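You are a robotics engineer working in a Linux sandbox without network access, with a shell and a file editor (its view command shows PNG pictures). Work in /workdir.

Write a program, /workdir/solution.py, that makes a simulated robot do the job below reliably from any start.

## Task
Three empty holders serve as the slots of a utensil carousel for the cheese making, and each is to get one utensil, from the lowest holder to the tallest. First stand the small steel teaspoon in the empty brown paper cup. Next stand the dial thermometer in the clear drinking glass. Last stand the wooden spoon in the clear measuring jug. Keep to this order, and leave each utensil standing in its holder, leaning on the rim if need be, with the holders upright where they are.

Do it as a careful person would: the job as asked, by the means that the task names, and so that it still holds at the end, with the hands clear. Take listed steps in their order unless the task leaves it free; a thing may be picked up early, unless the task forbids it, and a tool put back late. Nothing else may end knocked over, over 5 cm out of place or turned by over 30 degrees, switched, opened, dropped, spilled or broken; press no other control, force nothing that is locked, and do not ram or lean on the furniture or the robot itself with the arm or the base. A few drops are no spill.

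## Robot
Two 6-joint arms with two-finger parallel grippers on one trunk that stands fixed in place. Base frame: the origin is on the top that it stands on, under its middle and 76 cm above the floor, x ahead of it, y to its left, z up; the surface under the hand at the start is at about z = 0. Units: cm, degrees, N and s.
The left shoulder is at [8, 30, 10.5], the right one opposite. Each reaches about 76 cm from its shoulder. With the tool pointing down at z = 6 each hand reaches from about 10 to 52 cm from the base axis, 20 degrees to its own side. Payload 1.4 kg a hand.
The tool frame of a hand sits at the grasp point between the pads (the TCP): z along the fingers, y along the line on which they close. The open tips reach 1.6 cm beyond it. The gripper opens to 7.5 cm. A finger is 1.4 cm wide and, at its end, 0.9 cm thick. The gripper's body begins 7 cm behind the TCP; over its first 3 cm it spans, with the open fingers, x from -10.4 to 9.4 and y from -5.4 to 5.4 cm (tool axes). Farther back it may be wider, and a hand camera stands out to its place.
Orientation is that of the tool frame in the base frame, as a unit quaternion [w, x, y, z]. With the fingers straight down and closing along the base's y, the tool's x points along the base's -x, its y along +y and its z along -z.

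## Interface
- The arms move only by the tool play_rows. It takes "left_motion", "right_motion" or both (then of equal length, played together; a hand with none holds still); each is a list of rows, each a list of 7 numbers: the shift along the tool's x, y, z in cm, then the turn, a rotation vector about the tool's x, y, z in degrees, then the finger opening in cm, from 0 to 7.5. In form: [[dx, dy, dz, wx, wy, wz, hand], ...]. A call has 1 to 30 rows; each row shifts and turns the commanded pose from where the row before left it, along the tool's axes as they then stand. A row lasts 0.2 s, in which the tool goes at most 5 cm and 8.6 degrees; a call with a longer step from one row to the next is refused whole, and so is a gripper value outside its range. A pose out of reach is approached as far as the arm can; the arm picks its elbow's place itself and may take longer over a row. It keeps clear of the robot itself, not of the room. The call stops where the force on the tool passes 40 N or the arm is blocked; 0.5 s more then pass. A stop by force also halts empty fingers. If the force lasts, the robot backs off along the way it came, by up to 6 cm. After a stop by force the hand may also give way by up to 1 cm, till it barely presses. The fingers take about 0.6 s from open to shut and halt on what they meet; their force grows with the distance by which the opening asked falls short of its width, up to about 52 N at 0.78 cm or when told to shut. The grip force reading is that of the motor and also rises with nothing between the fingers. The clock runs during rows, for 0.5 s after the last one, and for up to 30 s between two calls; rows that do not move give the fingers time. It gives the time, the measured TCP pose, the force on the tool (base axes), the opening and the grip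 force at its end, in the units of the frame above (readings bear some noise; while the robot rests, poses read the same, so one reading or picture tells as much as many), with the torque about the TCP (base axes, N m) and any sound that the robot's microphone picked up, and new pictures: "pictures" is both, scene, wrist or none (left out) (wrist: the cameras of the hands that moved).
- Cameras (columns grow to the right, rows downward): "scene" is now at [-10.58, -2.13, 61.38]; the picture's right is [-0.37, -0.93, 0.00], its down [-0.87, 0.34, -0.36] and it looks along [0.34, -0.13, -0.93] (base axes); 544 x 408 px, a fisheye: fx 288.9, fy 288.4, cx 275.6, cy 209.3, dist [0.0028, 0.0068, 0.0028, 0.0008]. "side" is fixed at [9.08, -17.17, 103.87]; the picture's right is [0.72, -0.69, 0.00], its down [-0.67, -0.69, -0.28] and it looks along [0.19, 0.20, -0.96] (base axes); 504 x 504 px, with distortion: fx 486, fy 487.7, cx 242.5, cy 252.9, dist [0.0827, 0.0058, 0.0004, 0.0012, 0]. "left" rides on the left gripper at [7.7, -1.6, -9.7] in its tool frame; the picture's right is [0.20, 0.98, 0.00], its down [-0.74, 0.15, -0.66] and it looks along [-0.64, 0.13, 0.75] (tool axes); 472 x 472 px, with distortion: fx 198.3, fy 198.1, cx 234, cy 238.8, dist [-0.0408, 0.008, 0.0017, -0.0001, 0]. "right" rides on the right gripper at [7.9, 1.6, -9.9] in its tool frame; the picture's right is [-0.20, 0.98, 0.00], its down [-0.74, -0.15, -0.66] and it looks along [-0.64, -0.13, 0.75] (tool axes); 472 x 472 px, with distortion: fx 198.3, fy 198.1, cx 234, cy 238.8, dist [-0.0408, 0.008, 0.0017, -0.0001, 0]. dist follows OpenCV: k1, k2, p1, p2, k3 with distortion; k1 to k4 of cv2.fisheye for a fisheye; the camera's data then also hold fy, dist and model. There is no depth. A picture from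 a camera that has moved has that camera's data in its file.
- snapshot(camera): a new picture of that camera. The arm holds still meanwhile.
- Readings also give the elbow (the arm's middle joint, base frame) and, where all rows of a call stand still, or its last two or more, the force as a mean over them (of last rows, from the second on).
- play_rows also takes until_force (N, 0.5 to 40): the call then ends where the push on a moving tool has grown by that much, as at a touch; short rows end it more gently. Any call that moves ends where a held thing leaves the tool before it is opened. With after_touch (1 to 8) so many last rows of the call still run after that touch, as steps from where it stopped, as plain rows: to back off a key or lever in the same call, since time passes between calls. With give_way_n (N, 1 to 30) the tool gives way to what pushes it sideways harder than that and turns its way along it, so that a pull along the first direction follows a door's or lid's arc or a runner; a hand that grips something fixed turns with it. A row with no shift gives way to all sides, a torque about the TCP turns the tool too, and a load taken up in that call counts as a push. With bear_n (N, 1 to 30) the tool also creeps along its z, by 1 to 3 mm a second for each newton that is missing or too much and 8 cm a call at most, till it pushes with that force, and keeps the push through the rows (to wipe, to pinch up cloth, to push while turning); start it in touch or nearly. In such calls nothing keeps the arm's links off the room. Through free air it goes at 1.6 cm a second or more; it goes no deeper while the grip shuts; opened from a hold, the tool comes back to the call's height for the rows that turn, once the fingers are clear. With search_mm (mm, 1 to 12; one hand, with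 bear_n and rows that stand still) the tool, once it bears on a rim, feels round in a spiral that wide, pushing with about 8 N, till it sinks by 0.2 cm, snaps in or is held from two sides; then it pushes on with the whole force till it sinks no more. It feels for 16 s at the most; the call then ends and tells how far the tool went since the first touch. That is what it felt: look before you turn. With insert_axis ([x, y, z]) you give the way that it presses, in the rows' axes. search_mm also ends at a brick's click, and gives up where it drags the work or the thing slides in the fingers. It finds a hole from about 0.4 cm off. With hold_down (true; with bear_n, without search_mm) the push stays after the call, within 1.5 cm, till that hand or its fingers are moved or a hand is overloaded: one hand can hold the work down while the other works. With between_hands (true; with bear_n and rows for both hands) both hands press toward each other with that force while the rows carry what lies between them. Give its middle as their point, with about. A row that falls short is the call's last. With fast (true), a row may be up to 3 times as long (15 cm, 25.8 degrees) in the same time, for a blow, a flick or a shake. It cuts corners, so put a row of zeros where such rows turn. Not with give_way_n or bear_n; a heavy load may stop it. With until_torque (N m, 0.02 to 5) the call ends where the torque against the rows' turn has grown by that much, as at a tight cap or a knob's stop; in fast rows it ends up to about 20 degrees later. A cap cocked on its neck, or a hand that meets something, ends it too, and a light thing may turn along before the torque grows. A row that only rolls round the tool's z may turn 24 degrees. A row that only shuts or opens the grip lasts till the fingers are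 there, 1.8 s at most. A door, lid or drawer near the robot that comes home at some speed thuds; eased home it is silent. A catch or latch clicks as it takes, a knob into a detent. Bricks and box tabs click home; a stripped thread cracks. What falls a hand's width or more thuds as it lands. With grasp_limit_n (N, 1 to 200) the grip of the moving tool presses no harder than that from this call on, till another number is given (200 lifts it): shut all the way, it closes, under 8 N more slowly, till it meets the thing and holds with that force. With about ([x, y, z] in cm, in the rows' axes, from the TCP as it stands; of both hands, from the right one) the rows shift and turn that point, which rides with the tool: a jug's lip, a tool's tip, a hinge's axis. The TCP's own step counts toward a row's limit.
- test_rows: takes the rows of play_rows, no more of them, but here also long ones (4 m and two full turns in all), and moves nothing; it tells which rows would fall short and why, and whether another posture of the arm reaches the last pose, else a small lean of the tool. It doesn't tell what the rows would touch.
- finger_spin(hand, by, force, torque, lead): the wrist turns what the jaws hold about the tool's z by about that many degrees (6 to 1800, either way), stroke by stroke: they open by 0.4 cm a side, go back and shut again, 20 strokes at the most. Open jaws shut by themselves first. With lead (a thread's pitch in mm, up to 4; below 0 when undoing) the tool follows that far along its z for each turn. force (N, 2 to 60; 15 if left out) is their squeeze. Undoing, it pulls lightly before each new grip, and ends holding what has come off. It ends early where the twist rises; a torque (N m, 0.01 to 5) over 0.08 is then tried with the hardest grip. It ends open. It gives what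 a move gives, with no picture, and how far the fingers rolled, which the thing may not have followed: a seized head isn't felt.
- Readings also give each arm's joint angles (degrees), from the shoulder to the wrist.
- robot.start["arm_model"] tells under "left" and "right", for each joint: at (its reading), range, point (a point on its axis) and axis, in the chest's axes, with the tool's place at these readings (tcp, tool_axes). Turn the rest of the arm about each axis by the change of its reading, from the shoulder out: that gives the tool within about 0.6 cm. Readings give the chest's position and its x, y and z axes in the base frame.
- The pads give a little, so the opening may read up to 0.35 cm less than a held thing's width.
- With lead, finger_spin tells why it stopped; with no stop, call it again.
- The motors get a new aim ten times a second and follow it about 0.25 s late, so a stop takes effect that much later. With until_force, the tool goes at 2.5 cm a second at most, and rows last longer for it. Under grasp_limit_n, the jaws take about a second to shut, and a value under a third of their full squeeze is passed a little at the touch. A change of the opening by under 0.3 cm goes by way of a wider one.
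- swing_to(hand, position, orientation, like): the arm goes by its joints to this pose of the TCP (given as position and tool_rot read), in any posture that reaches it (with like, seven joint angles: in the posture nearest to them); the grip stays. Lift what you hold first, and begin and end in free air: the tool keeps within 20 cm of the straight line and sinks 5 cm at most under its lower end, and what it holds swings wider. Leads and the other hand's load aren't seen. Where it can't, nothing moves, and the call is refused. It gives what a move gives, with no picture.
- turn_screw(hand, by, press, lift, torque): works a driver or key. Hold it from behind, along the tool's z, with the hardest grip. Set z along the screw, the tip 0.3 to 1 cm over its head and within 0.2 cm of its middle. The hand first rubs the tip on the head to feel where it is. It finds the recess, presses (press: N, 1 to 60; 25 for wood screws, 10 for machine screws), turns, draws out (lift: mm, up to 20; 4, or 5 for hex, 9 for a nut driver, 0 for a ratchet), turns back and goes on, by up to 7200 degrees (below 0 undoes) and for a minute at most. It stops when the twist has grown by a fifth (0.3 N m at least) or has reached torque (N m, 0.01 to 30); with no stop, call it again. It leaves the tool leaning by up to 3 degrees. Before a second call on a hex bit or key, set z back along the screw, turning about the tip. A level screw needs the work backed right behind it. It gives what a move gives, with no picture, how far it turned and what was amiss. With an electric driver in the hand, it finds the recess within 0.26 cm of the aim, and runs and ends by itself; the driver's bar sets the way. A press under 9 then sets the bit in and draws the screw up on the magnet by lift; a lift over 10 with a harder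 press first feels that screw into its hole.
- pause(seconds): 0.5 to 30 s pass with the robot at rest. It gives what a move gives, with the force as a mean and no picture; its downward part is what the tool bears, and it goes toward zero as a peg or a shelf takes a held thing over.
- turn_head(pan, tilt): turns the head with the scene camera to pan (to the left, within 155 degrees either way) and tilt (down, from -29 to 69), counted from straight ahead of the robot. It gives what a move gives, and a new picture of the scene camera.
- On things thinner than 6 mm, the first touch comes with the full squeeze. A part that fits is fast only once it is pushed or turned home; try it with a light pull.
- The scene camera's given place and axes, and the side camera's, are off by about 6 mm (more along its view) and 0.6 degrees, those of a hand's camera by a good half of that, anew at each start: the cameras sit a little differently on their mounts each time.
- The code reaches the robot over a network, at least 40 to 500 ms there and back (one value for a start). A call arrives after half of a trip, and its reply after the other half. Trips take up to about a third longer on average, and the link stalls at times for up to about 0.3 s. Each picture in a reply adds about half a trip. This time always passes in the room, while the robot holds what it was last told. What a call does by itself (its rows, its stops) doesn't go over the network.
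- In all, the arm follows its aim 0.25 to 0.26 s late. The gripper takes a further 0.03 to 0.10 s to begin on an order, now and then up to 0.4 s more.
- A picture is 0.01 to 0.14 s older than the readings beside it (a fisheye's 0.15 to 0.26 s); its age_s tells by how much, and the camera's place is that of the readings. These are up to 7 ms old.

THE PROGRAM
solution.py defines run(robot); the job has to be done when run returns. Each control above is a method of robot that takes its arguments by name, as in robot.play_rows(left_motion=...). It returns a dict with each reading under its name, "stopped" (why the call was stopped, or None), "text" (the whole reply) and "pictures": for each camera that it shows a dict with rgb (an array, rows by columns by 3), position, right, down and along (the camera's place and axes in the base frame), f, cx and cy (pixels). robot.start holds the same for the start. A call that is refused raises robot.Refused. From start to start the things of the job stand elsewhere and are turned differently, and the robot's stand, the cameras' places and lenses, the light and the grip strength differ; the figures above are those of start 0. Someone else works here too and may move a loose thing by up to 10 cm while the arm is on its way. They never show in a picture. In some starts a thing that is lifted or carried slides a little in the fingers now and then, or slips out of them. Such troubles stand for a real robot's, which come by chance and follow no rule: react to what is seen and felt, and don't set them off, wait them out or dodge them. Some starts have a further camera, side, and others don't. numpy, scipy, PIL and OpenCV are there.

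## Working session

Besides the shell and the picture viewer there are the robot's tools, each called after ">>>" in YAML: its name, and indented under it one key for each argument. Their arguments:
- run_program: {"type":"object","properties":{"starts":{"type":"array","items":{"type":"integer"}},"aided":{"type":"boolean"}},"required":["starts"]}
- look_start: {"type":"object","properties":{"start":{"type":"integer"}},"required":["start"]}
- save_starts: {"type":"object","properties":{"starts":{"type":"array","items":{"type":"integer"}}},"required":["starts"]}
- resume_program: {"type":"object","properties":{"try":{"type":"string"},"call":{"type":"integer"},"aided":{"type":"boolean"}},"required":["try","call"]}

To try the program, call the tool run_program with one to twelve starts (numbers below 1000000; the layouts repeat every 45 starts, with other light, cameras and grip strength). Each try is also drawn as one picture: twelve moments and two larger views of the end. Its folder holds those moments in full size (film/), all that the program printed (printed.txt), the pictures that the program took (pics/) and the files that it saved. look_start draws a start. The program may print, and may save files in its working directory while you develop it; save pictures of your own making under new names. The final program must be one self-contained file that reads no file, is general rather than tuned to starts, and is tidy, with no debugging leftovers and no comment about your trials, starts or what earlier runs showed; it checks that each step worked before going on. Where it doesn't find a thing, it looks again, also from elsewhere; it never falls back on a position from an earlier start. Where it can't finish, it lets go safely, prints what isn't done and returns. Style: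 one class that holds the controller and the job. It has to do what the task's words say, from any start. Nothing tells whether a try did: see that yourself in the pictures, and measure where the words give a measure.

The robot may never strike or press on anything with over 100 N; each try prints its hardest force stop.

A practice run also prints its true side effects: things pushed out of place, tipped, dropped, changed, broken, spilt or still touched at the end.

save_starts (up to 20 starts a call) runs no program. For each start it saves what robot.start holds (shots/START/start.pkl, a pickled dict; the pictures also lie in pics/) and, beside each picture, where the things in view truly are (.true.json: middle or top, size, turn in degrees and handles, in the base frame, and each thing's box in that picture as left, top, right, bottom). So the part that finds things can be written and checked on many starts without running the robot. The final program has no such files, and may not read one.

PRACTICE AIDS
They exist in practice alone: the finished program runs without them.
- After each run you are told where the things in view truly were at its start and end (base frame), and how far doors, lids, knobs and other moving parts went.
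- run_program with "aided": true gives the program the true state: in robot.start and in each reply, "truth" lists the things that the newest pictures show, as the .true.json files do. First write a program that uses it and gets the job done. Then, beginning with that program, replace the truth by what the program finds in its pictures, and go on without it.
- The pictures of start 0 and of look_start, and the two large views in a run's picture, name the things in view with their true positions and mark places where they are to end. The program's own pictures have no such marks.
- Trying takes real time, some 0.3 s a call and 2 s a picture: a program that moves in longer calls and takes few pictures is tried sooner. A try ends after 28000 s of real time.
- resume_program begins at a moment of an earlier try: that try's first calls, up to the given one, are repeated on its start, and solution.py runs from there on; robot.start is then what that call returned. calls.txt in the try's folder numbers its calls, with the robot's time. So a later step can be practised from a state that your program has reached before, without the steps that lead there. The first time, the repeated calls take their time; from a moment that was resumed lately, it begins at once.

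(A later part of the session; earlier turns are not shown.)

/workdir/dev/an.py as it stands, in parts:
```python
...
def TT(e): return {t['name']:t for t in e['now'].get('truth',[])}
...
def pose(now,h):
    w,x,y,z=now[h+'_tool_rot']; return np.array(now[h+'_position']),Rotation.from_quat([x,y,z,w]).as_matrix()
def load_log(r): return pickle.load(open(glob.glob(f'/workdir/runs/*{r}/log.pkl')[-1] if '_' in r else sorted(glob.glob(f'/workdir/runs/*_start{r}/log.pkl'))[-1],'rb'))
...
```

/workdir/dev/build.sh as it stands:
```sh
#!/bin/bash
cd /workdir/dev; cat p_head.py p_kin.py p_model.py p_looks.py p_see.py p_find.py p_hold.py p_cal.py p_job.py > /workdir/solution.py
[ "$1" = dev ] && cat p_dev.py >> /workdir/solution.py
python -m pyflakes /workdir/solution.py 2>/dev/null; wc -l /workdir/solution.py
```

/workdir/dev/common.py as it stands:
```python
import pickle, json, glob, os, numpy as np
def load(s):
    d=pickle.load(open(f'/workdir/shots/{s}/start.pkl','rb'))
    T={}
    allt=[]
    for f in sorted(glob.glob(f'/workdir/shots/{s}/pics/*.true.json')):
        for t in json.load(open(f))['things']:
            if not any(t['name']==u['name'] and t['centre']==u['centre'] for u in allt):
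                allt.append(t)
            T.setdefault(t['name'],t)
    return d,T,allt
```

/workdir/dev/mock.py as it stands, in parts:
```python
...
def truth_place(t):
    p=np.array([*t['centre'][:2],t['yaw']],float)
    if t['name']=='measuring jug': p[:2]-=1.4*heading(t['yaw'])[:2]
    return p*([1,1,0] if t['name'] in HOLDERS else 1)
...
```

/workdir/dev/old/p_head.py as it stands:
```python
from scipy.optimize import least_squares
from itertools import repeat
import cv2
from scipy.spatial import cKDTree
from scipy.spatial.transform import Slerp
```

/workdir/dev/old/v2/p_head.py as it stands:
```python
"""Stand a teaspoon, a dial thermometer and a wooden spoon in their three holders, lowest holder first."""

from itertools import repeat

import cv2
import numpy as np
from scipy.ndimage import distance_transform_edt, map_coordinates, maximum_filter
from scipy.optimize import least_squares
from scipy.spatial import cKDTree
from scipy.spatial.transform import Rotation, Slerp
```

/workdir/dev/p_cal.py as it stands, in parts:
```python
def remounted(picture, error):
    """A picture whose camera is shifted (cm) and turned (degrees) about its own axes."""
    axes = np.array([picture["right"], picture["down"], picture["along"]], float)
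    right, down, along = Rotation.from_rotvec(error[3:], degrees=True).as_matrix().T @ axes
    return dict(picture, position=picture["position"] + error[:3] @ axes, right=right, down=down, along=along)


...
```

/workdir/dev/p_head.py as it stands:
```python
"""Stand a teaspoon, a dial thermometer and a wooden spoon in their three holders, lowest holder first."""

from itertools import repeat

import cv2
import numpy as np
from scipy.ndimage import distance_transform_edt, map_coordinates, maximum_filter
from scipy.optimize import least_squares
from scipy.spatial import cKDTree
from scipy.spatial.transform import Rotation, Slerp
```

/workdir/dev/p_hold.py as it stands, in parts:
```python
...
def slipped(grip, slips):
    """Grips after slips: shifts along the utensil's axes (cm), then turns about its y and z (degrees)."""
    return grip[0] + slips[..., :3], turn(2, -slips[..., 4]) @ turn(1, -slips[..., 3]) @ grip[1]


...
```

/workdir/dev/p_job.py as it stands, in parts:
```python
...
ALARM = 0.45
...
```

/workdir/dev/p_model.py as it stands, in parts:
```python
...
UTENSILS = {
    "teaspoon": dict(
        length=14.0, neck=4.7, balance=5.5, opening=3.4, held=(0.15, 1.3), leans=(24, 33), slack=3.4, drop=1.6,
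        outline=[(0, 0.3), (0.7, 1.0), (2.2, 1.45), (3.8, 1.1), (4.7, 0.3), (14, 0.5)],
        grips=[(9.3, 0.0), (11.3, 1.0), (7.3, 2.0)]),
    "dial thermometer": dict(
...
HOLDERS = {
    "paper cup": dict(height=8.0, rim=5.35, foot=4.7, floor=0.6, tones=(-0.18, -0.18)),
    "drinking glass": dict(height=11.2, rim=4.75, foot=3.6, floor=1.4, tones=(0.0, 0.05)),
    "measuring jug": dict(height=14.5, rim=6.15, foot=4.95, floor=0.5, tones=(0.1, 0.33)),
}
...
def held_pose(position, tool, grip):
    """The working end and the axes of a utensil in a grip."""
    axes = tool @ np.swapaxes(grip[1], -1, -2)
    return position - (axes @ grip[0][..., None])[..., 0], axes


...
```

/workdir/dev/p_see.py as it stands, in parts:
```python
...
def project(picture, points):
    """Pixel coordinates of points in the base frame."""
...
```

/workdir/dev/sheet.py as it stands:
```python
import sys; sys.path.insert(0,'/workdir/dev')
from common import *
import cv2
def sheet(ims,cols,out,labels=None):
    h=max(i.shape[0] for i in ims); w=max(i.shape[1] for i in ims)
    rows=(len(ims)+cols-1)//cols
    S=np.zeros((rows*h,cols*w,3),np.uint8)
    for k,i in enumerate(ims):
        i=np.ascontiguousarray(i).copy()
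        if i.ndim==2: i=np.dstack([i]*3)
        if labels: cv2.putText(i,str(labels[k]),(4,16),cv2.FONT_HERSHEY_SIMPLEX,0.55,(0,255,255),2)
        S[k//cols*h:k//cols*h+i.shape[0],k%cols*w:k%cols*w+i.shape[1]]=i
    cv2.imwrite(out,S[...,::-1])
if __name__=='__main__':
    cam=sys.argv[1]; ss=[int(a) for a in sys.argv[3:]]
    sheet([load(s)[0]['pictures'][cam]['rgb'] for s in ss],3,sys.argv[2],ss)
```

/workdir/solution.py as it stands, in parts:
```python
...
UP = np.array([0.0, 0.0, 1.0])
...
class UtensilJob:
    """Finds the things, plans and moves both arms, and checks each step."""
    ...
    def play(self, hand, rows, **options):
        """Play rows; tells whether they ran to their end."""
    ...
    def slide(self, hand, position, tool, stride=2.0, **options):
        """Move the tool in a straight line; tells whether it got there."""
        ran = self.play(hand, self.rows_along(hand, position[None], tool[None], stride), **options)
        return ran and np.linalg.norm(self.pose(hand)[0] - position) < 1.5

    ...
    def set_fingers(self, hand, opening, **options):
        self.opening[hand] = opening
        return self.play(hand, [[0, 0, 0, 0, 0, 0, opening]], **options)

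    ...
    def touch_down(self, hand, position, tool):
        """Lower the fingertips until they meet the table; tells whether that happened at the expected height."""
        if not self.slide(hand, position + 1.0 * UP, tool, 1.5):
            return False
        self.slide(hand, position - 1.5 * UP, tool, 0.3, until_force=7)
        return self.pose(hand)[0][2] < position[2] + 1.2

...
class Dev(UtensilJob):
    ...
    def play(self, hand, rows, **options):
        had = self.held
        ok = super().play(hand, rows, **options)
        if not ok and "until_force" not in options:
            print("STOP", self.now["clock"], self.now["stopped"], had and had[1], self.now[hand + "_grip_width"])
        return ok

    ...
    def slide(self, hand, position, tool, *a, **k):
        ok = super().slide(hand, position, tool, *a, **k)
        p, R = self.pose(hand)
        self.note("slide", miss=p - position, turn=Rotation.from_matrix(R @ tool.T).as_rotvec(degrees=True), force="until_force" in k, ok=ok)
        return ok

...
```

>>> run_program:
  starts: [100,101,102,103,104,105]
  aided: true

```text
start 100: the program ran to its end; ended at 99 s after 38 calls; force stops 0; side effects: none; picture: runs/017_start100/film.png
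truly, at the start (base frame, cm): teaspoon middle [19.8, -5.6, 0.7], turned 90.0 degrees; paper cup middle [37.0, -18.0, 4.0], turned -90.0 degrees; dial thermometer middle [38.5, -0.4, 0.6], turned -90.0 degrees; drinking glass middle [51.4, -8.2, 5.6], turned 14.0 degrees; wooden spoon middle [19.1, 13.0, 0.8], turned 148.0 degrees; measuring jug middle [51.3, 8.8, 7.3], turned 99.0 degrees; paper cup of salt middle [38.1, -34.7, 4.0], turned 10.0 degrees; ricotta basket middle [52.0, 38.5, 3.6], turned -90.0 degrees; dough scraper middle [52.7, -27.4, 0.6], turned 90.0 degrees; dough scraper middle [51.1, -23.2, 0.9], turned -93.0 degrees; hob plus button middle [45.6, -52.7, 3.8], slid to -0.0 (shut 0.0, open 0.2); steel dish middle [32.7, -51.5, 1.6], turned -90.0 degrees; hob minus button middle [49.6, -52.7, 3.8], slid to -0.0 (shut 0.0, open 0.2); ladle middle [31.5, 62.0, 4.4], turned -88.0 degrees; ricotta basket middle [65.0, 39.0, 3.6], turned -73.0 degrees; egg middle [71.1, -36.5, 3.3], turned 23.0 degrees
truly, at the end (base frame, cm): teaspoon middle [36.8, -19.6, 5.6], turned 45.0 degrees; paper cup middle [37.0, -18.0, 4.0], turned -90.0 degrees; dial thermometer middle [38.5, -0.4, 0.6], turned -90.0 degrees; drinking glass middle [51.4, -8.2, 5.6], turned 14.0 degrees; wooden spoon middle [19.1, 13.0, 0.8], turned 148.0 degrees; measuring jug middle [44.3, 3.8, 7.3], turned 100.0 degrees
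truly, parts that move: hob plus button slides from 0 (shut) to 2 (open) mm: -0 at the start, -0 to -0 on the way, -0 at the end; hob minus button slides from 0 (shut) to 2 (open) mm: -0 at the start, -0 to -0 on the way, -0 at the end; hob power button slides from 0 (shut) to 2 (open) mm: -0 at the start, -0 to -0 on the way, -0 at the end
disturbed 90.9 ['pape', 'drin', 'meas', 'dial'] [0.33 0.42 1.7  0.08]
Stopped: no hand can bring the dial thermometer into the drinking glass.
Not done: the dial thermometer does not stand in the drinking glass.
Not done: the wooden spoon does not stand in the measuring jug.
clock 98.2 cpu 25

start 101: the program ran to its end; ended at 396 s after 163 calls; force stops 0; side effects: none; picture: runs/017_start101/film.png
truly, at the start (base frame, cm): teaspoon middle [19.6, -19.3, 0.7], turned 29.0 degrees; paper cup middle [37.0, -13.0, 4.0], turned -90.0 degrees; dial thermometer middle [20.0, 2.7, 0.6], turned -154.0 degrees; drinking glass middle [49.3, -4.0, 5.6], turned -94.0 degrees; wooden spoon middle [18.7, 18.5, 0.8], turned 9.0 degrees; measuring jug middle [50.2, 17.1, 7.3], turned -87.0 degrees; paper cup of salt middle [38.1, -29.7, 4.0], turned 10.0 degrees; dough scraper middle [52.7, -22.4, 0.6], turned 90.0 degrees; ricotta basket middle [52.0, 43.5, 3.6], turned -90.0 degrees; hob plus button middle [45.6, -47.7, 3.8], slid to -0.0 (shut 0.0, open 0.2); steel dish middle [32.7, -46.5, 1.6], turned -90.0 degrees; hob minus button middle [49.6, -47.7, 3.8], slid to -0.0 (shut 0.0, open 0.2); dough scraper middle [51.1, -18.2, 0.9], turned -93.0 degrees; ricotta basket middle [65.0, 44.0, 3.6], turned -73.0 degrees; skimmer middle [33.8, -59.6, 2.0], turned -86.0 degrees; hob power button middle [64.0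, -47.7, 3.8], slid to -0.0 (shut 0.0, open 0.2)
truly, at the end (base frame, cm): teaspoon middle [36.8, -14.6, 5.6], turned 111.0 degrees; paper cup middle [37.0, -13.0, 4.0], turned -91.0 degrees; dial thermometer middle [53.2, -3.4, 11.1], turned -170.0 degrees; drinking glass middle [49.3, -4.0, 5.6], turned -93.0 degrees; wooden spoon middle [52.9, 15.9, 13.0], turned 126.0 degrees; measuring jug middle [50.2, 17.1, 7.3], turned -86.0 degrees
truly, parts that move: hob plus button slides from 0 (shut) to 2 (open) mm: -0 at the start, -0 to -0 on the way, -0 at the end; hob minus button slides from 0 (shut) to 2 (open) mm: -0 at the start, -0 to -0 on the way, -0 at the end; hob power button slides from 0 (shut) to 2 (open) mm: -0 at the start, -0 to -0 on the way, -0 at the end
clock 396.1 cpu 105

start 102: the program ran to its end; ended at 363 s after 154 calls; force stops 0; side effects: none; picture: runs/017_start102/film.png
truly, at the start (base frame, cm): teaspoon middle [20.3, -16.3, 0.7], turned -35.0 degrees; paper cup middle [37.0, -13.0, 4.0], turned -90.0 degrees; dial thermometer middle [37.4, 25.4, 0.6], turned 83.0 degrees; drinking glass middle [53.5, 0.2, 5.6], turned -116.0 degrees; wooden spoon middle [24.3, 16.4, 0.8], turned -106.0 degrees; measuring jug middle [52.5, 21.5, 7.3], turned 89.0 degrees; paper cup of salt middle [38.1, -29.7, 4.0], turned 10.0 degrees; dough scraper middle [52.7, -22.4, 0.6], turned 90.0 degrees; hob plus button middle [45.6, -47.7, 3.8], slid to -0.0 (shut 0.0, open 0.2); ricotta basket middle [52.0, 43.5, 3.6], turned -90.0 degrees; steel dish middle [32.7, -46.5, 1.6], turned -90.0 degrees; hob minus button middle [49.6, -47.7, 3.8], slid to -0.0 (shut 0.0, open 0.2); dough scraper middle [51.1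, -18.2, 0.9], turned -93.0 degrees; ricotta basket middle [65.0, 44.0, 3.6], turned -73.0 degrees; skimmer middle [33.8, -59.6, 2.0], turned -86.0 degrees; hob power button middle [64.0, -47.7, 3.8], slid to -0.0 (shut 0.0, open 0.2)
truly, at the end (base frame, cm): teaspoon middle [37.6, -11.9, 5.6], turned -132.0 degrees; paper cup middle [37.0, -13.0, 4.0], turned -90.0 degrees; dial thermometer middle [56.9, 2.2, 11.2], turned -151.0 degrees; drinking glass middle [53.5, 0.2, 5.6], turned -116.0 degrees; wooden spoon middle [52.5, 15.6, 12.5], turned 88.0 degrees; measuring jug middle [52.5, 21.5, 7.3], turned 90.0 degrees
truly, parts that move: hob plus button slides from 0 (shut) to 2 (open) mm: -0 at the start, -0 to -0 on the way, -0 at the end; hob minus button slides from 0 (shut) to 2 (open) mm: -0 at the start, -0 to -0 on the way, -0 at the end; hob power button slides from 0 (shut) to 2 (open) mm: -0 at the start, -0 to -0 on the way, -0 at the end; dial turns from 0 (shut) to 355 (open) degrees: 0 at the start, 0 to 0 on the way, 0 at the end
clock 362.8 cpu 94

start 103: the program ran to its end; ended at 261 s after 121 calls; force stops 0; side effects: none; picture: runs/017_start103/film.png
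truly, at the start (base frame, cm): teaspoon middle [21.7, -4.5, 0.7], turned -178.0 degrees; paper cup middle [37.0, -13.0, 4.0], turned -90.0 degrees; dial thermometer middle [38.5, 4.6, 0.6], turned -90.0 degrees; drinking glass middle [52.9, -2.2, 5.6], turned 9.0 degrees; wooden spoon middle [21.5, 17.9, 0.8], turned 105.0 degrees; measuring jug middle [48.0, 18.5, 7.3], turned -90.0 degrees; paper cup of salt middle [38.1, -29.7, 4.0], turned 10.0 degrees; dough scraper middle [52.7, -22.4, 0.6], turned 90.0 degrees; hob plus button middle [45.6, -47.7, 3.8], slid to -0.0 (shut 0.0, open 0.2); steel dish middle [32.7, -46.5, 1.6], turned -90.0 degrees; hob minus button middle [49.6, -47.7, 3.8], slid to -0.0 (shut 0.0, open 0.2); dough scraper middle [51.1, -18.2, 0.9], turned -93.0 degrees; ricotta basket middle [52.0, 43.5, 3.6], turned -90.0 degrees; skimmer middle [33.8, -59.6, 2.0], turned -86.0 degrees; ladle middle [31.5, 67.0, 4.4], turned -88.0 degrees; paper cup of eggs middle [73.3, -32.8, 3.7], turned -70.0 degrees
truly, at the end (base frame, cm): teaspoon middle [37.0, -14.3, 5.6], turned 99.0 degrees; paper cup middle [37.0, -13.0, 4.0], turned -90.0 degrees; dial thermometer middle [56.7, -3.2, 11.1], turned 168.0 degrees; drinking glass middle [52.9, -2.2, 5.6], turned 11.0 degrees; wooden spoon middle [49.7, 16.5, 13.0], turned 103.0 degrees; measuring jug middle [48.0, 18.5, 7.3], turned -90.0 degrees
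truly, parts that move: hob plus button slides from 0 (shut) to 2 (open) mm: -0 at the start, -0 to -0 on the way, -0 at the end; hob minus button slides from 0 (shut) to 2 (open) mm: -0 at the start, -0 to -0 on the way, -0 at the end; dial turns from 0 (shut) to 355 (open) degrees: 0 at the start, 0 to 0 on the way, 0 at the end; hob power button slides from 0 (shut) to 2 (open) mm: -0 at the start, -0 to -0 on the way, -0 at the end
disturbed 194.7 ['pape', 'drin', 'meas', 'wood'] [0.14 0.45 0.04 0.05]
clock 260.8 cpu 71

start 104: the program ran to its end; ended at 211 s after 96 calls; force stops 0; side effects: none; picture: runs/017_start104/film.png
truly, at the start (base frame, cm): teaspoon middle [24.0, -17.6, 0.7], turned -127.0 degrees; paper cup middle [37.0, -13.0, 4.0], turned -90.0 degrees; dial thermometer middle [38.5, 4.6, 0.6], turned -90.0 degrees; drinking glass middle [51.8, 0.1, 5.6], turned -122.0 degrees; wooden spoon middle [20.9, 11.5, 0.8], turned -36.0 degrees; measuring jug middle [48.0, 18.5, 7.3], turned -90.0 degrees; paper cup of salt middle [38.1, -29.7, 4.0], turned 10.0 degrees; dough scraper middle [52.7, -22.4, 0.6], turned 90.0 degrees; hob plus button middle [45.6, -47.7, 3.8], slid to -0.0 (shut 0.0, open 0.2); steel dish middle [32.7, -46.5, 1.6], turned -90.0 degrees; hob minus button middle [49.6, -47.7, 3.8], slid to -0.0 (shut 0.0, open 0.2); dough scraper middle [51.1, -18.2, 0.9], turned -93.0 degrees; ricotta basket middle [52.0, 43.5, 3.6], turned -90.0 degrees; skimmer middle [33.8, -59.6, 2.0], turned -86.0 degrees; ladle middle [31.5, 67.0, 4.4], turned -88.0 degrees; hob power button middle [64.0, -47.7, 3.8], slid to -0.0 (shut 0.0, open 0.2)
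truly, at the end (base frame, cm): teaspoon middle [38.1, -11.9, 5.6], turned -100.0 degrees; paper cup middle [37.0, -13.0, 4.0], turned -90.0 degrees; dial thermometer middle [48.4, -1.9, 11.1], turned 33.0 degrees; drinking glass middle [51.8, 0.1, 5.6], turned -122.0 degrees; wooden spoon middle [46.6, 16.5, 12.9], turned 59.0 degrees; measuring jug middle [48.0, 18.6, 7.3], turned -90.0 degrees
truly, parts that move: hob plus button slides from 0 (shut) to 2 (open) mm: -0 at the start, -0 to -0 on the way, -0 at the end; hob minus button slides from 0 (shut) to 2 (open) mm: -0 at the start, -0 to -0 on the way, -0 at the end; hob power button slides from 0 (shut) to 2 (open) mm: -0 at the start, -0 to -0 on the way, -0 at the end
disturbed 40.4 ['pape', 'drin', 'meas', 'teas'] [0.2  0.04 0.1  0.69]
clock 210.7 cpu 56

start 105: the program ran to its end; ended at 366 s after 140 calls; force stops 0; side effects: none; picture: runs/017_start105/film.png
truly, at the start (base frame, cm): teaspoon middle [20.5, -0.2, 0.7], turned -175.0 degrees; paper cup middle [37.0, -13.0, 4.0], turned -90.0 degrees; dial thermometer middle [38.5, 4.6, 0.6], turned -90.0 degrees; drinking glass middle [52.8, 2.1, 5.6], turned -89.0 degrees; wooden spoon middle [19.1, 15.2, 0.8], turned -25.0 degrees; measuring jug middle [48.0, 18.5, 7.3], turned -90.0 degrees; paper cup of salt middle [38.1, -29.7, 4.0], turned 10.0 degrees; dough scraper middle [52.7, -22.4, 0.6], turned 90.0 degrees; hob plus button middle [45.6, -47.7, 3.8], slid to -0.0 (shut 0.0, open 0.2); steel dish middle [32.7, -46.5, 1.6], turned -90.0 degrees; hob minus button middle [49.6, -47.7, 3.8], slid to -0.0 (shut 0.0, open 0.2); dough scraper middle [51.1, -18.2, 0.9], turned -93.0 degrees; ricotta basket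 middle [52.0, 43.5, 3.6], turned -90.0 degrees; skimmer middle [33.8, -59.6, 2.0], turned -86.0 degrees; ladle middle [31.5, 67.0, 4.4], turned -88.0 degrees; egg middle [71.1, -31.5, 3.3], turned 23.0 degrees
truly, at the end (base frame, cm): teaspoon middle [37.8, -11.8, 5.6], turned -94.0 degrees; paper cup middle [37.0, -13.1, 4.0], turned -90.0 degrees; dial thermometer middle [56.7, 1.0, 11.0], turned 170.0 degrees; drinking glass middle [52.8, 2.1, 5.6], turned -89.0 degrees; wooden spoon middle [49.6, 16.5, 12.9], turned 109.0 degrees; measuring jug middle [48.0, 18.6, 7.3], turned -90.0 degrees
truly, parts that move: hob plus button slides from 0 (shut) to 2 (open) mm: -0 at the start, -0 to -0 on the way, -0 at the end; hob minus button slides from 0 (shut) to 2 (open) mm: -0 at the start, -0 to -0 on the way, -0 at the end; hob power button slides from 0 (shut) to 2 (open) mm: -0 at the start, -0 to -0 on the way, -0 at the end; dial turns from 0 (shut) to 355 (open) degrees: 0 at the start, 0 to 0 on the way, 0 at the end
clock 366.0 cpu 78
```

```bash
cd /workdir/dev; cat > an3.py <<'E'
from an import *
for r in sys.argv[1:]:
    L=load_log(r); o='== '+r; mx={}
    for i,e in enumerate(L):
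        now=e['now']; T=TT(e); tag=e['tag']
        if tag=='look': caller=e['caller']
        if tag=='choose': o+='\n %.0fs c%.1f'%(now['clock'],e['cost'])
        elif tag=='gripped': h=e['hand']; o+=f' GRIP {h[0]} {e["name"][:4]} w{now[h+"_grip_width"]} z{(now[h+"_position"]-e["target"])[2]:.1f}'
        elif tag=='insertion': o+=' i%.1f'%e['cost']
        elif tag=='slip':
            h,n,g=e['held']; p,R=pose(now,h); o+=f' S{e["evidence"]:.1f}[{e["slip"][0]:.1f},{e["slip"][3]:.0f}]'
            if n in T: d=held_pose(p,R,slipped(g,e['slip'])); o+='e%.1f'%np.linalg.norm(d[0]-d[1][:,0]*UTENSILS[n]['length']/2-T[n]['centre'])
        elif tag=='inside': o+=' IN%.1f'%(now[e["hand"]+"_position"]-e["target"])[2]
        elif tag=='standing': o+=f' ST{e["evidence"]:.1f}'
        elif tag=='shifts':
            mx[caller]=max(mx.get(caller,0),max(e['shifts']))
            if max(e['shifts'])>0.45: o+=f' ALARM{i}:{caller[:4]},{e["names"][np.argmax(e["shifts"])][:4]}{max(e["shifts"]):.2f}'
        elif tag=='line_up' and e['score']<0.55: o+=' LU%.2f'%e['score']
        elif tag=='slide' and not e['ok'] and not e['force']: o+=' MISS%.1f'%np.linalg.norm(e['miss'])
        elif tag=='find':
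            n=e['name']
            if 0.58<e['score']<0.78 or (n in HOLDERS and e['score']<0.68): o+=f' f{i}:{n[:3]}{e["score"]:.2f}'
            if e['score']>0.68 and n in T and np.linalg.norm((e['place']-truth_place(T[n]))[:2])>1.5: o+=f' OFF{i}:{n[:3]}'
    print(o,{k[:4]:round(float(v),2) for k,v in mx.items()})
E
python an3.py 100 101 102 103 104 105
```

```text
== 100
 27s c0.1 GRIP l teas w0.48 z0.4 i0.0 S3.8[0.0,4]e1.1 IN-0.0 ST1.5
 81s c2.7 ALARM57:come,meas1.70
 98s cinf {'come': 1.7, 'pick': 0.17, 'aim': 0.2, 'set_': 0.06}
== 101
 25s c3.5 GRIP l teas w0.55 z0.6 ST-0.0
 81s c0.2 GRIP l teas w0.16 z0.8 i0.0 S3.9[0.0,7]e0.6 S2.9[0.3,3]e0.3 IN-0.2 ST3.6 f94:tea0.65
 138s c0.4 GRIP r dial w0.23 z0.4 i0.3 S8.0[-0.6,-1]e0.1 IN0.1 ST12.4
 191s c2.3 MISS2.0
 227s c3.4
 266s c4.8 GRIP r wood w1.07 z0.9 ST-1.6
 332s c3.8 GRIP l wood w1.02 z0.4 i0.1 S13.4[0.0,3]e0.3 S11.8[-0.0,0]e0.5 IN-0.2 f253:mea0.77 ST15.8 {'come': 0.32, 'pick': 0.08, 'aim': 0.42, 'set_': 0.16}
== 102
 24s c0.2 GRIP r teas w0.67 z0.3 i0.0 S3.7[-0.6,4]e0.7 IN0.0 ST2.2
 76s c1.4 GRIP l dial w0.0 z0.6
 112s c5.5 GRIP l dial w0.01 z0.5
 152s c9.5 GRIP l dial w0.0 z0.6
 191s c13.3 GRIP l dial w0.03 z0.6
 231s c17.1 GRIP l dial w0.21 z0.0 i1.2 S6.9[-0.3,6]e0.5 S5.3[0.2,1]e0.8 IN0.2 ST9.3
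 298s c0.6 GRIP l wood w1.04 z0.1 i0.4 S12.3[-0.4,2]e0.6 S12.2[-0.3,-0]e0.6 IN-0.0 ST12.9 {'come': 0.18, 'pick': 0.03, 'aim': 0.08, 'set_': 0.15}
== 103
 23s c1.4 GRIP l teas w0.58 z0.4 i0.0 S2.8[-0.6,5]e0.4 S3.5[-0.1,2]e0.3 IN0.2 ST3.3
 74s c4.0 GRIP l dial w0.21 z-0.0 ST-1.1 f94:tea0.68
 128s c0.6 GRIP r dial w0.24 z0.2 i0.4 S8.2[0.3,2]e1.2 IN0.4 ST7.8
 180s c0.5 ALARM140:come,drin0.45
 203s c0.5 ALARM154:come,drin0.47 GRIP l wood w1.03 z0.1 i0.3 S13.1[0.2,2]e0.2 S12.9[0.0,1]e0.3 IN-0.0 ST15.3 {'come': 0.47, 'pick': 0.07, 'aim': 0.25, 'set_': 0.32}
== 104
 23s c3.4 ALARM26:come,teas0.69
 49s c1.2 GRIP r teas w0.51 z0.2 i0.1 S5.5[0.1,2]e1.5 IN0.2 ST1.9 f70:tea0.58
 96s c3.1 GRIP l dial w0.21 z0.4 i2.7 S7.2[-0.7,0]e1.2 IN0.2 ST4.3 f109:dia0.63
 151s c1.6 GRIP l wood w1.02 z0.8 i1.4 S10.3[-0.2,12]e0.8 i6.9 S10.6[-0.1,0]e1.2 IN-0.0 ST9.7 f151:dia0.60 {'come': 0.69, 'pick': 0.06, 'aim': 0.29, 'set_': 0.26}
== 105
 27s c0.2 GRIP r teas w0.61 z0.1 i0.0 S3.8[-0.2,7]e1.2 S4.4[-0.7,0]e0.9 IN0.0 ST1.4
 90s c4.1 GRIP l dial w0.27 z0.2 ST-1.1 f94:tea0.58
 157s c0.7 GRIP r dial w0.24 z0.2 i0.5 S7.1[-0.2,-0]e0.9 IN0.0 ST10.0
 220s c1.7 GRIP l wood w1.03 z0.6 i1.5 S7.1[0.4,47]e0.8 iinf ST-1.4 f176:dia0.60
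 297s c0.5 GRIP l wood w0.99 z0.2 i0.3 S12.7[0.7,2]e0.4 IN-0.1 ST15.1 {'come': 0.32, 'pick': 0.13, 'aim': 0.11, 'set_': 0.15}
```

View /workdir/runs/017_start100/film.png

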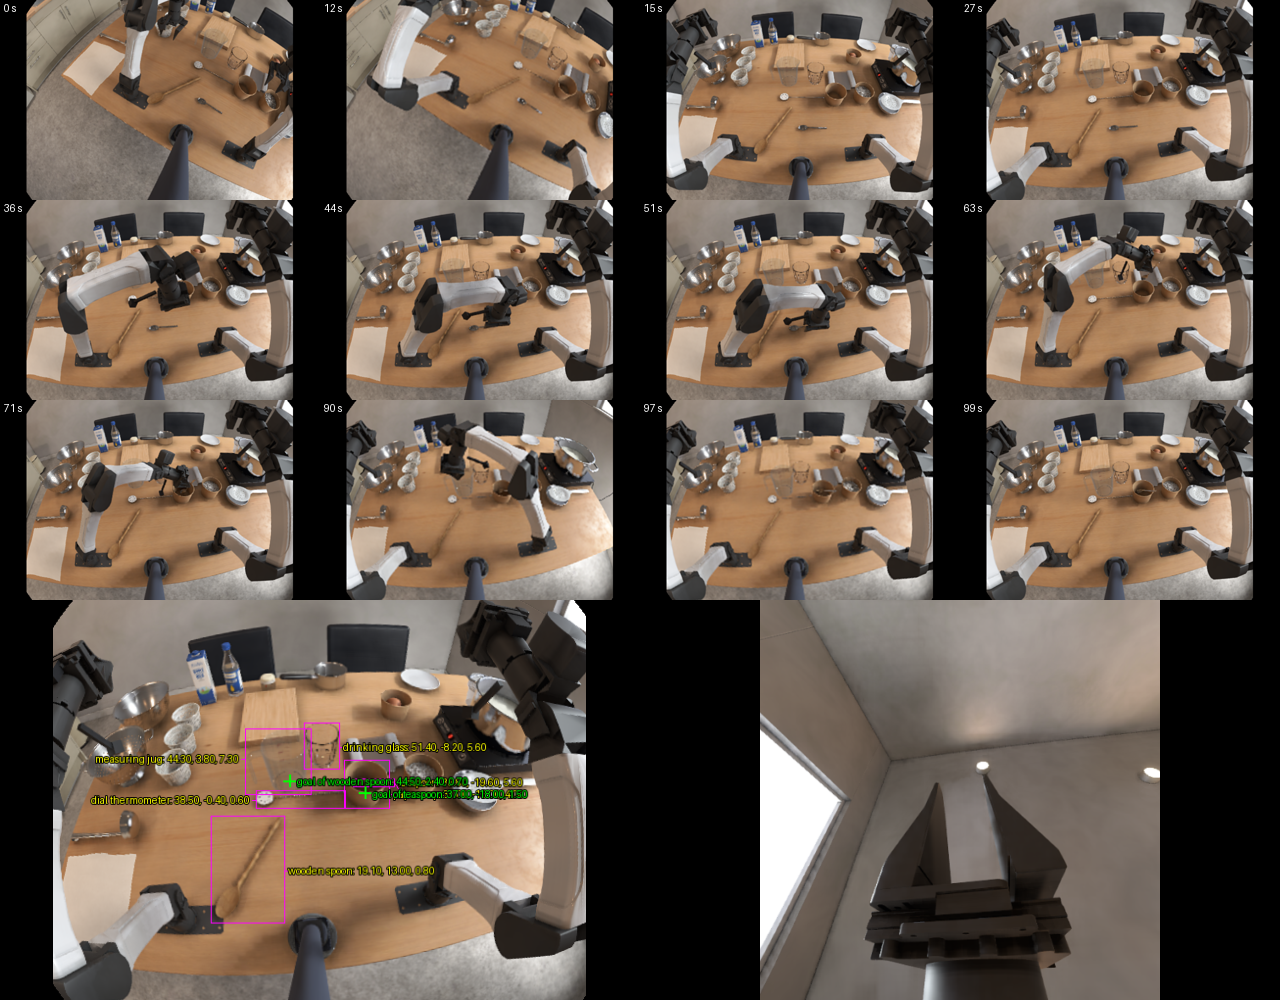

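```bash
cd /workdir/dev; cat > v7.py <<'E'
from an import *
from sheet import sheet
L=load_log(sys.argv[1]); lo,hi=float(sys.argv[2]),float(sys.argv[3]); ims=[];lab=[]
for i,e in enumerate(L):
    if not lo<e['now']['clock']<hi: continue
    if e['tag']=='look' and e['caller']=='come_down': last=e
    if e['tag']=='line_up': lu=e
    if e['tag']=='look' and e['caller']=='pick_up':
        h=e['hand']; p,R=pose(e['now'],h); pic=remounted(e['pictures']['scene'],e['mount'])
        ims.append(last['pictures'][h]['rgb'][:310,80:390]); lab.append(f'{i} {e["now"]["clock"]:.0f}s')
        ims.append(cv2.resize(cv2.getRectSubPix(pic['rgb'],(100,100),tuple(map(float,project(pic,p)))),(310,310),interpolation=cv2.INTER_CUBIC)); lab.append('')
        print(i,h,p,'tool z',R[:,2],'lu',lu['score'],lu['seen'],lu['place'],e['now'][h+'_contact_force'],[ (t['centre'],t['yaw']) for t in e['now']['truth'] if t['name'].startswith(sys.argv[4])])
sheet(ims[::2]+ims[1::2],len(ims)//2,'/tmp/a.png',lab[::2]+lab[1::2])
E
python v7.py 102 70 270 dial\ t
```

```text
69 left [36.4 20.1  2.2] tool z [ 0.   0.2 -1. ] lu 1.275778 [36.8 25.1 85.5] [36.9 25.4 85.5] [-2.4, 1.0, 0.3] [([37.4, 25.4, 0.6], 83.0)]
94 left [37.4 20.2  2.2] tool z [ 0.   0.2 -1. ] lu 1.2741379 [38.6 25.3 76. ] [38.8 25.3 75. ] [-2.3, 0.9, -0.2] [([39.2, 25.3, 0.6], 73.0)]
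119 left [38.5 20.4  2.2] tool z [ 0.1  0.2 -1. ] lu 1.2564585 [40.5 24.8 64.5] [40.8 25.1 64.5] [-0.8, 0.3, 1.2] [([41.2, 24.9, 0.6], 62.0)]
144 left [39.3 20.1  2.2] tool z [ 0.1  0.1 -1. ] lu 1.2640421 [42.1 24.2 55.5] [42.4 24.4 55.5] [-1.7, 0.8, 0.7] [([42.7, 24.3, 0.6], 53.0)]
169 left [40.  22.7  1.9] tool z [ 0.2  0.3 -0.9] lu 1.5347958 [42.2 24.7 46. ] [42.3 24.7 46. ] [1.1, -2.8, 1.5] [([42.6, 24.7, 0.6], 44.0)]
```

View /tmp/a.png

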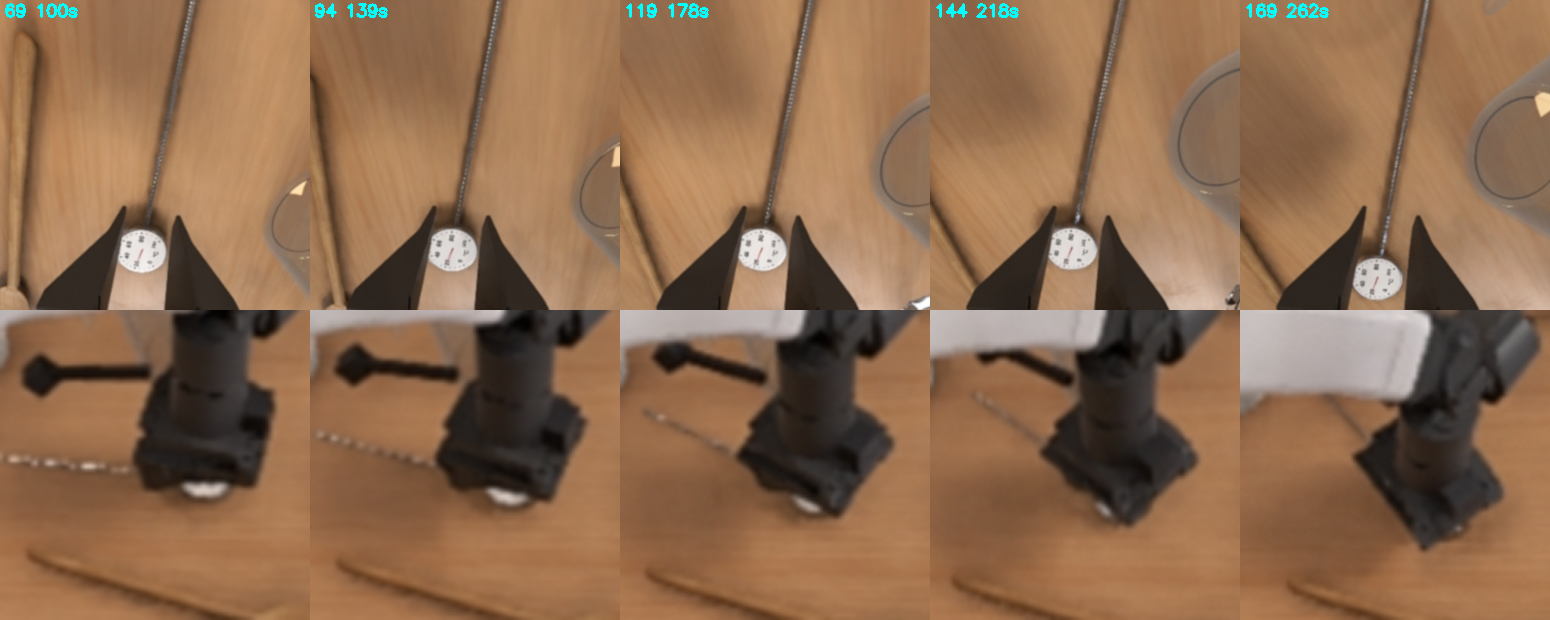

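```bash
cd /workdir/dev; awk '$2>93 && $2<104' ../runs/017_start102/calls.txt | tr '\n' ';'; cat > x3.py <<'E'


def run(robot):
    j = UtensilJob(robot); h = "left"; j.opening[h] = 3.4
    def show(tag):
        p, R = j.pose(h); print(tag, p, j.now[h + "_contact_force"], j.now[h + "_ft_torque"], j.now[h + "_grip_width"], (j.now["stopped"] or "")[:20])
    def down(d, n=1, **k):
        p, R = j.pose(h); j.play(h, [[*(R.T @ [0, 0, -d / n]), 0, 0, 0, j.opening[h]]] * n, **k)
    j.set_fingers(h, 3.4, pictures="wrist"); show("start")
    down(0.25, pictures="wrist"); show("pre")
    for o in (2.2, 1.2, 0.6, 0.0):
        j.set_fingers(h, o, pictures="wrist"); show(str(o))
E
./build.sh; cat x3.py >> ../solution.py
```

```text
40 93.2 s play_rows;41 96.0 s play_rows;42 97.4 s play_rows;43 99.3 s play_rows;44 100.2 s play_rows;45 101.8 s play_rows;46 102.9 s play_rows;1205 /workdir/solution.py
```

>>> resume_program:
  try: "017_start102"
  call: 44

```text
start 102: the program ran to its end; ended at 106 s after 6 calls; force stops 0; side effects: thermometer is still touched; picture: runs/018_start102/film.png
truly, at the start (base frame, cm): teaspoon middle [20.3, -16.3, 0.7], turned -35.0 degrees; paper cup middle [37.0, -13.0, 4.0], turned -90.0 degrees; dial thermometer middle [37.4, 25.4, 0.6], turned 83.0 degrees; drinking glass middle [53.5, 0.2, 5.6], turned -116.0 degrees; wooden spoon middle [24.3, 16.4, 0.8], turned -106.0 degrees; measuring jug middle [52.5, 21.5, 7.3], turned 89.0 degrees; paper cup of salt middle [38.1, -29.7, 4.0], turned 10.0 degrees; dough scraper middle [52.7, -22.4, 0.6], turned 90.0 degrees; hob plus button middle [45.6, -47.7, 3.8], slid to -0.0 (shut 0.0, open 0.2); ricotta basket middle [52.0, 43.5, 3.6], turned -90.0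 degrees; steel dish middle [32.7, -46.5, 1.6], turned -90.0 degrees; hob minus button middle [49.6, -47.7, 3.8], slid to -0.0 (shut 0.0, open 0.2); dough scraper middle [51.1, -18.2, 0.9], turned -93.0 degrees; ricotta basket middle [65.0, 44.0, 3.6], turned -73.0 degrees; skimmer middle [33.8, -59.6, 2.0], turned -86.0 degrees; hob power button middle [64.0, -47.7, 3.8], slid to -0.0 (shut 0.0, open 0.2)
truly, at the end (base frame, cm): teaspoon middle [37.3, -11.8, 5.6], turned -119.0 degrees; paper cup middle [37.0, -13.0, 4.0], turned -90.0 degrees; dial thermometer middle [37.9, 25.3, 0.6], turned 78.0 degrees; drinking glass middle [53.5, 0.2, 5.6], turned -116.0 degrees; wooden spoon middle [24.3, 16.4, 0.8], turned -106.0 degrees; measuring jug middle [52.5, 21.5, 7.3], turned 89.0 degrees; ricotta basket middle [52.0, 43.5, 3.6], turned -90.0 degrees; ricotta basket middle [65.0, 44.0, 3.6], turned -73.0 degrees; dough scraper middle [51.1, -18.2, 0.9], turned -93.0 degrees; ladle middle [31.5, 67.0, 4.4], turned -88.0 degrees; wooden board middle [76.0, 13.0, 1.5], turned -90.0 degrees
truly, parts that move: hob plus button slides from 0 (shut) to 2 (open) mm: -0 at the start, -0 to -0 on the way, -0 at the end; hob minus button slides from 0 (shut) to 2 (open) mm: -0 at the start, -0 to -0 on the way, -0 at the end; hob power button slides from 0 (shut) to 2 (open) mm: -0 at the start, -0 to -0 on the way, -0 at the end
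start [36.43 20.13  2.2 ] [-2.2, 1.5, -0.1] [0.05, -0.01, 0.0] 3.42 
pre [36.46 20.13  2.12] [2.6, -2.7, 5.1] [-0.19, 0.2, 0.04] 3.42 
2.2 [36.51 20.13  2.13] [2.3, -1.4, 5.8] [-0.22, 0.02, 0.0] 2.21 
1.2 [36.5  20.15  2.14] [0.0, -1.1, 5.2] [-0.16, -0.04, -0.01] 1.18 
0.6 [36.55 20.19  2.11] [-1.1, -0.4, 5.7] [-0.09, 0.0, -0.02] 0.58 
0.0 [36.59 20.27  2.24] [-1.4, -0.1, 4.6] [-0.01, -0.01, -0.02] 0.01
```

```bash
cd /workdir/dev; python - <<'E'
from sheet import *
import glob
d=sorted(glob.glob('/workdir/runs/*_start102'))[-1]
fs=sorted(glob.glob(d+'/pics/*_left.png'))[-6:]
sheet([cv2.resize(cv2.imread(f)[150:310,150:310,::-1],(400,400),interpolation=cv2.INTER_CUBIC) for f in fs],3,'/tmp/a.png',[f[-12:] for f in fs])
E
```

```text
(no output)
```

View /tmp/a.png

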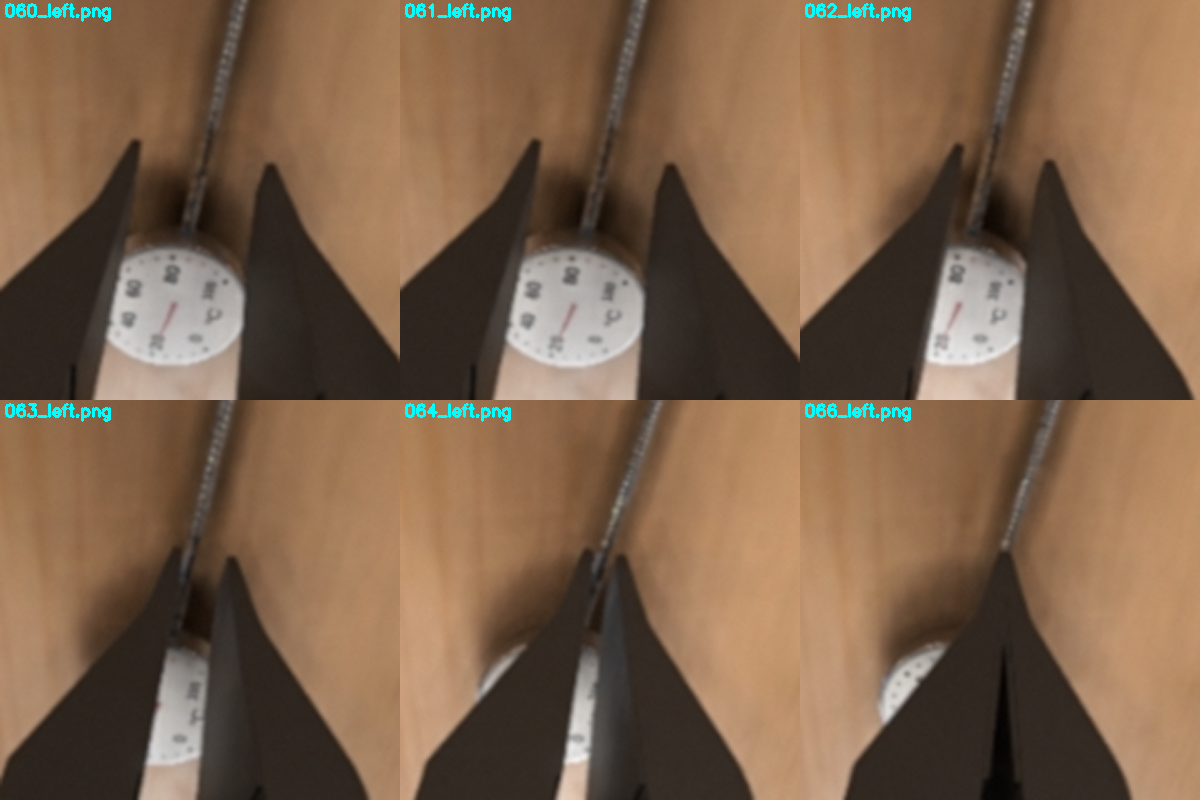

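```bash
cd /workdir/dev; cat > x3.py <<'E'


def run(robot):
    j = UtensilJob(robot); h = "left"; j.opening[h] = 3.4
    def show(tag):
        p, R = j.pose(h); print(tag, j.now["clock"], p, j.now[h + "_contact_force"], j.now[h + "_grip_width"], j.now[h + "_grip_force"], (j.now["stopped"] or "")[:90])
    p, R = j.pose(h); show("start")
    try:
        j.play(h, [[0, 0, 0, 0, 0, 0, 3.4]] * 8 + [[0, 0, 0, 0, 0, 0, 0]], bear_n=5, insert_axis=(-UP @ R).tolist()); show("bear+axis")
    except robot.Refused as e:
        print(e)
        j.play(h, [[0, 0, 0, 0, 0, 0, 3.4]] * 8 + [[0, 0, 0, 0, 0, 0, 0]], bear_n=5); show("bear")
    j.set_fingers(h, 0.0, pictures="wrist"); show("still")
    j.slide(h, p + 4 * UP, R); show("up")
E
./build.sh; cat x3.py >> ../solution.py
```

```text
1205 /workdir/solution.py
```

>>> resume_program:
  try: "017_start102"
  call: 44

```text
start 102: the program ran to its end; ended at 104 s after 3 calls; force stops 0; side effects: none; picture: runs/019_start102/film.png
truly, at the start (base frame, cm): teaspoon middle [20.3, -16.3, 0.7], turned -35.0 degrees; paper cup middle [37.0, -13.0, 4.0], turned -90.0 degrees; dial thermometer middle [37.4, 25.4, 0.6], turned 83.0 degrees; drinking glass middle [53.5, 0.2, 5.6], turned -116.0 degrees; wooden spoon middle [24.3, 16.4, 0.8], turned -106.0 degrees; measuring jug middle [52.5, 21.5, 7.3], turned 89.0 degrees; paper cup of salt middle [38.1, -29.7, 4.0], turned 10.0 degrees; dough scraper middle [52.7, -22.4, 0.6], turned 90.0 degrees; hob plus button middle [45.6, -47.7, 3.8], slid to -0.0 (shut 0.0, open 0.2); ricotta basket middle [52.0, 43.5, 3.6], turned -90.0 degrees; steel dish middle [32.7, -46.5, 1.6], turned -90.0 degrees; hob minus button middle [49.6, -47.7, 3.8],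 slid to -0.0 (shut 0.0, open 0.2); dough scraper middle [51.1, -18.2, 0.9], turned -93.0 degrees; ricotta basket middle [65.0, 44.0, 3.6], turned -73.0 degrees; skimmer middle [33.8, -59.6, 2.0], turned -86.0 degrees; hob power button middle [64.0, -47.7, 3.8], slid to -0.0 (shut 0.0, open 0.2)
truly, at the end (base frame, cm): teaspoon middle [37.3, -11.8, 5.6], turned -119.0 degrees; paper cup middle [37.0, -13.0, 4.0], turned -90.0 degrees; dial thermometer middle [38.5, 25.3, 0.6], turned 72.0 degrees; drinking glass middle [53.5, 0.2, 5.6], turned -116.0 degrees; wooden spoon middle [24.3, 16.4, 0.8], turned -106.0 degrees; measuring jug middle [52.5, 21.5, 7.3], turned 89.0 degrees; ricotta basket middle [52.0, 43.5, 3.6], turned -90.0 degrees; ricotta basket middle [65.0, 44.0, 3.6], turned -73.0 degrees; dough scraper middle [51.1, -18.2, 0.9], turned -93.0 degrees; ladle middle [31.5, 67.0, 4.4], turned -88.0 degrees; wooden board middle [76.0, 13.0, 1.5], turned -90.0 degrees
truly, parts that move: hob plus button slides from 0 (shut) to 2 (open) mm: -0 at the start, -0 to -0 on the way, -0 at the end; hob minus button slides from 0 (shut) to 2 (open) mm: -0 at the start, -0 to -0 on the way, -0 at the end; hob power button slides from 0 (shut) to 2 (open) mm: -0 at the start, -0 to -0 on the way, -0 at the end
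start 99.3 [36.43 20.14  2.2 ] [-3.0, 1.3, -0.3] 3.42 0.0 
bear+axis 102.1 [36.53 20.37  2.24] [0.9, -0.5, 5.2] 0.0 41.8 
still 103.0 [36.53 20.37  2.24] [0.2, 0.3, 3.9] 0.0 41.7 
up 104.3 [36.31 19.99  5.69] [-0.1, -1.1, -1.6] 0.0 41.1
```

```bash
cd /workdir/dev; cat > x3.py <<'E'


def run(robot):
    j = UtensilJob(robot); h = "left"; j.opening[h] = 3.4
    def show(tag):
        p, R = j.pose(h); print(tag, p, j.now[h + "_contact_force"], j.now[h + "_grip_width"])
    def down(d, n=1, **k):
        p, R = j.pose(h); j.play(h, [[*(R.T @ [0, 0, -d / n]), 0, 0, 0, j.opening[h]]] * n, **k)
    p, R = j.pose(h); show("start")
    for k in range(3):
        down(0.35, pictures="wrist"); show("down")
    for dy in (3.0,):
        j.slide(h, p + 3 * UP, R); j.slide(h, p + [0.3, dy, 3], R); j.touch_down(h, p + [0.3, dy, -0.5], R); show("touch")
        for k in range(2):
            down(0.35, pictures="wrist"); show("down")
        j.set_fingers(h, 0.0, pictures="wrist"); show("shut")
E
./build.sh; cat x3.py >> ../solution.py
```

```text
1205 /workdir/solution.py
```

>>> resume_program:
  try: "017_start102"
  call: 44

```text
start 102: the program ran to its end; ended at 112 s after 10 calls; force stops 0; side effects: thermometer is still touched; picture: runs/020_start102/film.png
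truly, at the start (base frame, cm): teaspoon middle [20.3, -16.3, 0.7], turned -35.0 degrees; paper cup middle [37.0, -13.0, 4.0], turned -90.0 degrees; dial thermometer middle [37.4, 25.4, 0.6], turned 83.0 degrees; drinking glass middle [53.5, 0.2, 5.6], turned -116.0 degrees; wooden spoon middle [24.3, 16.4, 0.8], turned -106.0 degrees; measuring jug middle [52.5, 21.5, 7.3], turned 89.0 degrees; paper cup of salt middle [38.1, -29.7, 4.0], turned 10.0 degrees; dough scraper middle [52.7, -22.4, 0.6], turned 90.0 degrees; hob plus button middle [45.6, -47.7, 3.8], slid to -0.0 (shut 0.0, open 0.2); ricotta basket middle [52.0, 43.5, 3.6], turned -90.0 degrees; steel dish middle [32.7, -46.5, 1.6], turned -90.0 degrees; hob minus button middle [49.6, -47.7, 3.8], slid to -0.0 (shut 0.0, open 0.2); dough scraper middle [51.1, -18.2, 0.9], turned -93.0 degrees; ricotta basket middle [65.0, 44.0, 3.6], turned -73.0 degrees; skimmer middle [33.8, -59.6, 2.0], turned -86.0 degrees; hob power button middle [64.0, -47.7, 3.8], slid to -0.0 (shut 0.0, open 0.2)
truly, at the end (base frame, cm): teaspoon middle [37.3, -11.8, 5.6], turned -119.0 degrees; paper cup middle [37.0, -13.0, 4.0], turned -90.0 degrees; dial thermometer middle [37.3, 25.4, 0.7], turned 83.0 degrees; drinking glass middle [53.5, 0.2, 5.6], turned -116.0 degrees; wooden spoon middle [24.3, 16.4, 0.8], turned -106.0 degrees; measuring jug middle [52.5, 21.5, 7.3], turned 89.0 degrees; ricotta basket middle [52.0, 43.5, 3.6], turned -90.0 degrees; ricotta basket middle [65.0, 44.0, 3.6], turned -73.0 degrees; ladle middle [31.5, 67.0, 4.4], turned -88.0 degrees; wooden board middle [76.0, 13.0, 1.5], turned -90.0 degrees; dough scraper middle [51.1, -18.2, 0.9], turned -93.0 degrees
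truly, parts that move: hob plus button slides from 0 (shut) to 2 (open) mm: -0 at the start, -0 to -0 on the way, -0 at the end; hob minus button slides from 0 (shut) to 2 (open) mm: -0 at the start, -0 to -0 on the way, -0 at the end; hob power button slides from 0 (shut) to 2 (open) mm: -0 at the start, -0 to -0 on the way, -0 at the end
start [36.43 20.14  2.2 ] [-3.0, 1.3, -0.3] 3.42
down [36.5  20.12  2.1 ] [3.6, -2.2, 7.2] 3.42
down [36.46 20.16  2.03] [2.3, -3.5, 13.7] 3.42
down [36.45 20.19  1.96] [1.9, -4.0, 19.7] 3.4
touch [36.69 23.26  1.71] [-1.6, -0.5, -0.3] 3.41
down [36.71 23.24  1.62] [-0.4, -1.9, 7.1] 3.39
down [36.69 23.26  1.53] [0.9, -4.1, 15.2] 3.4
shut [36.77 23.29  1.53] [0.7, -4.7, 13.4] 0.21
```

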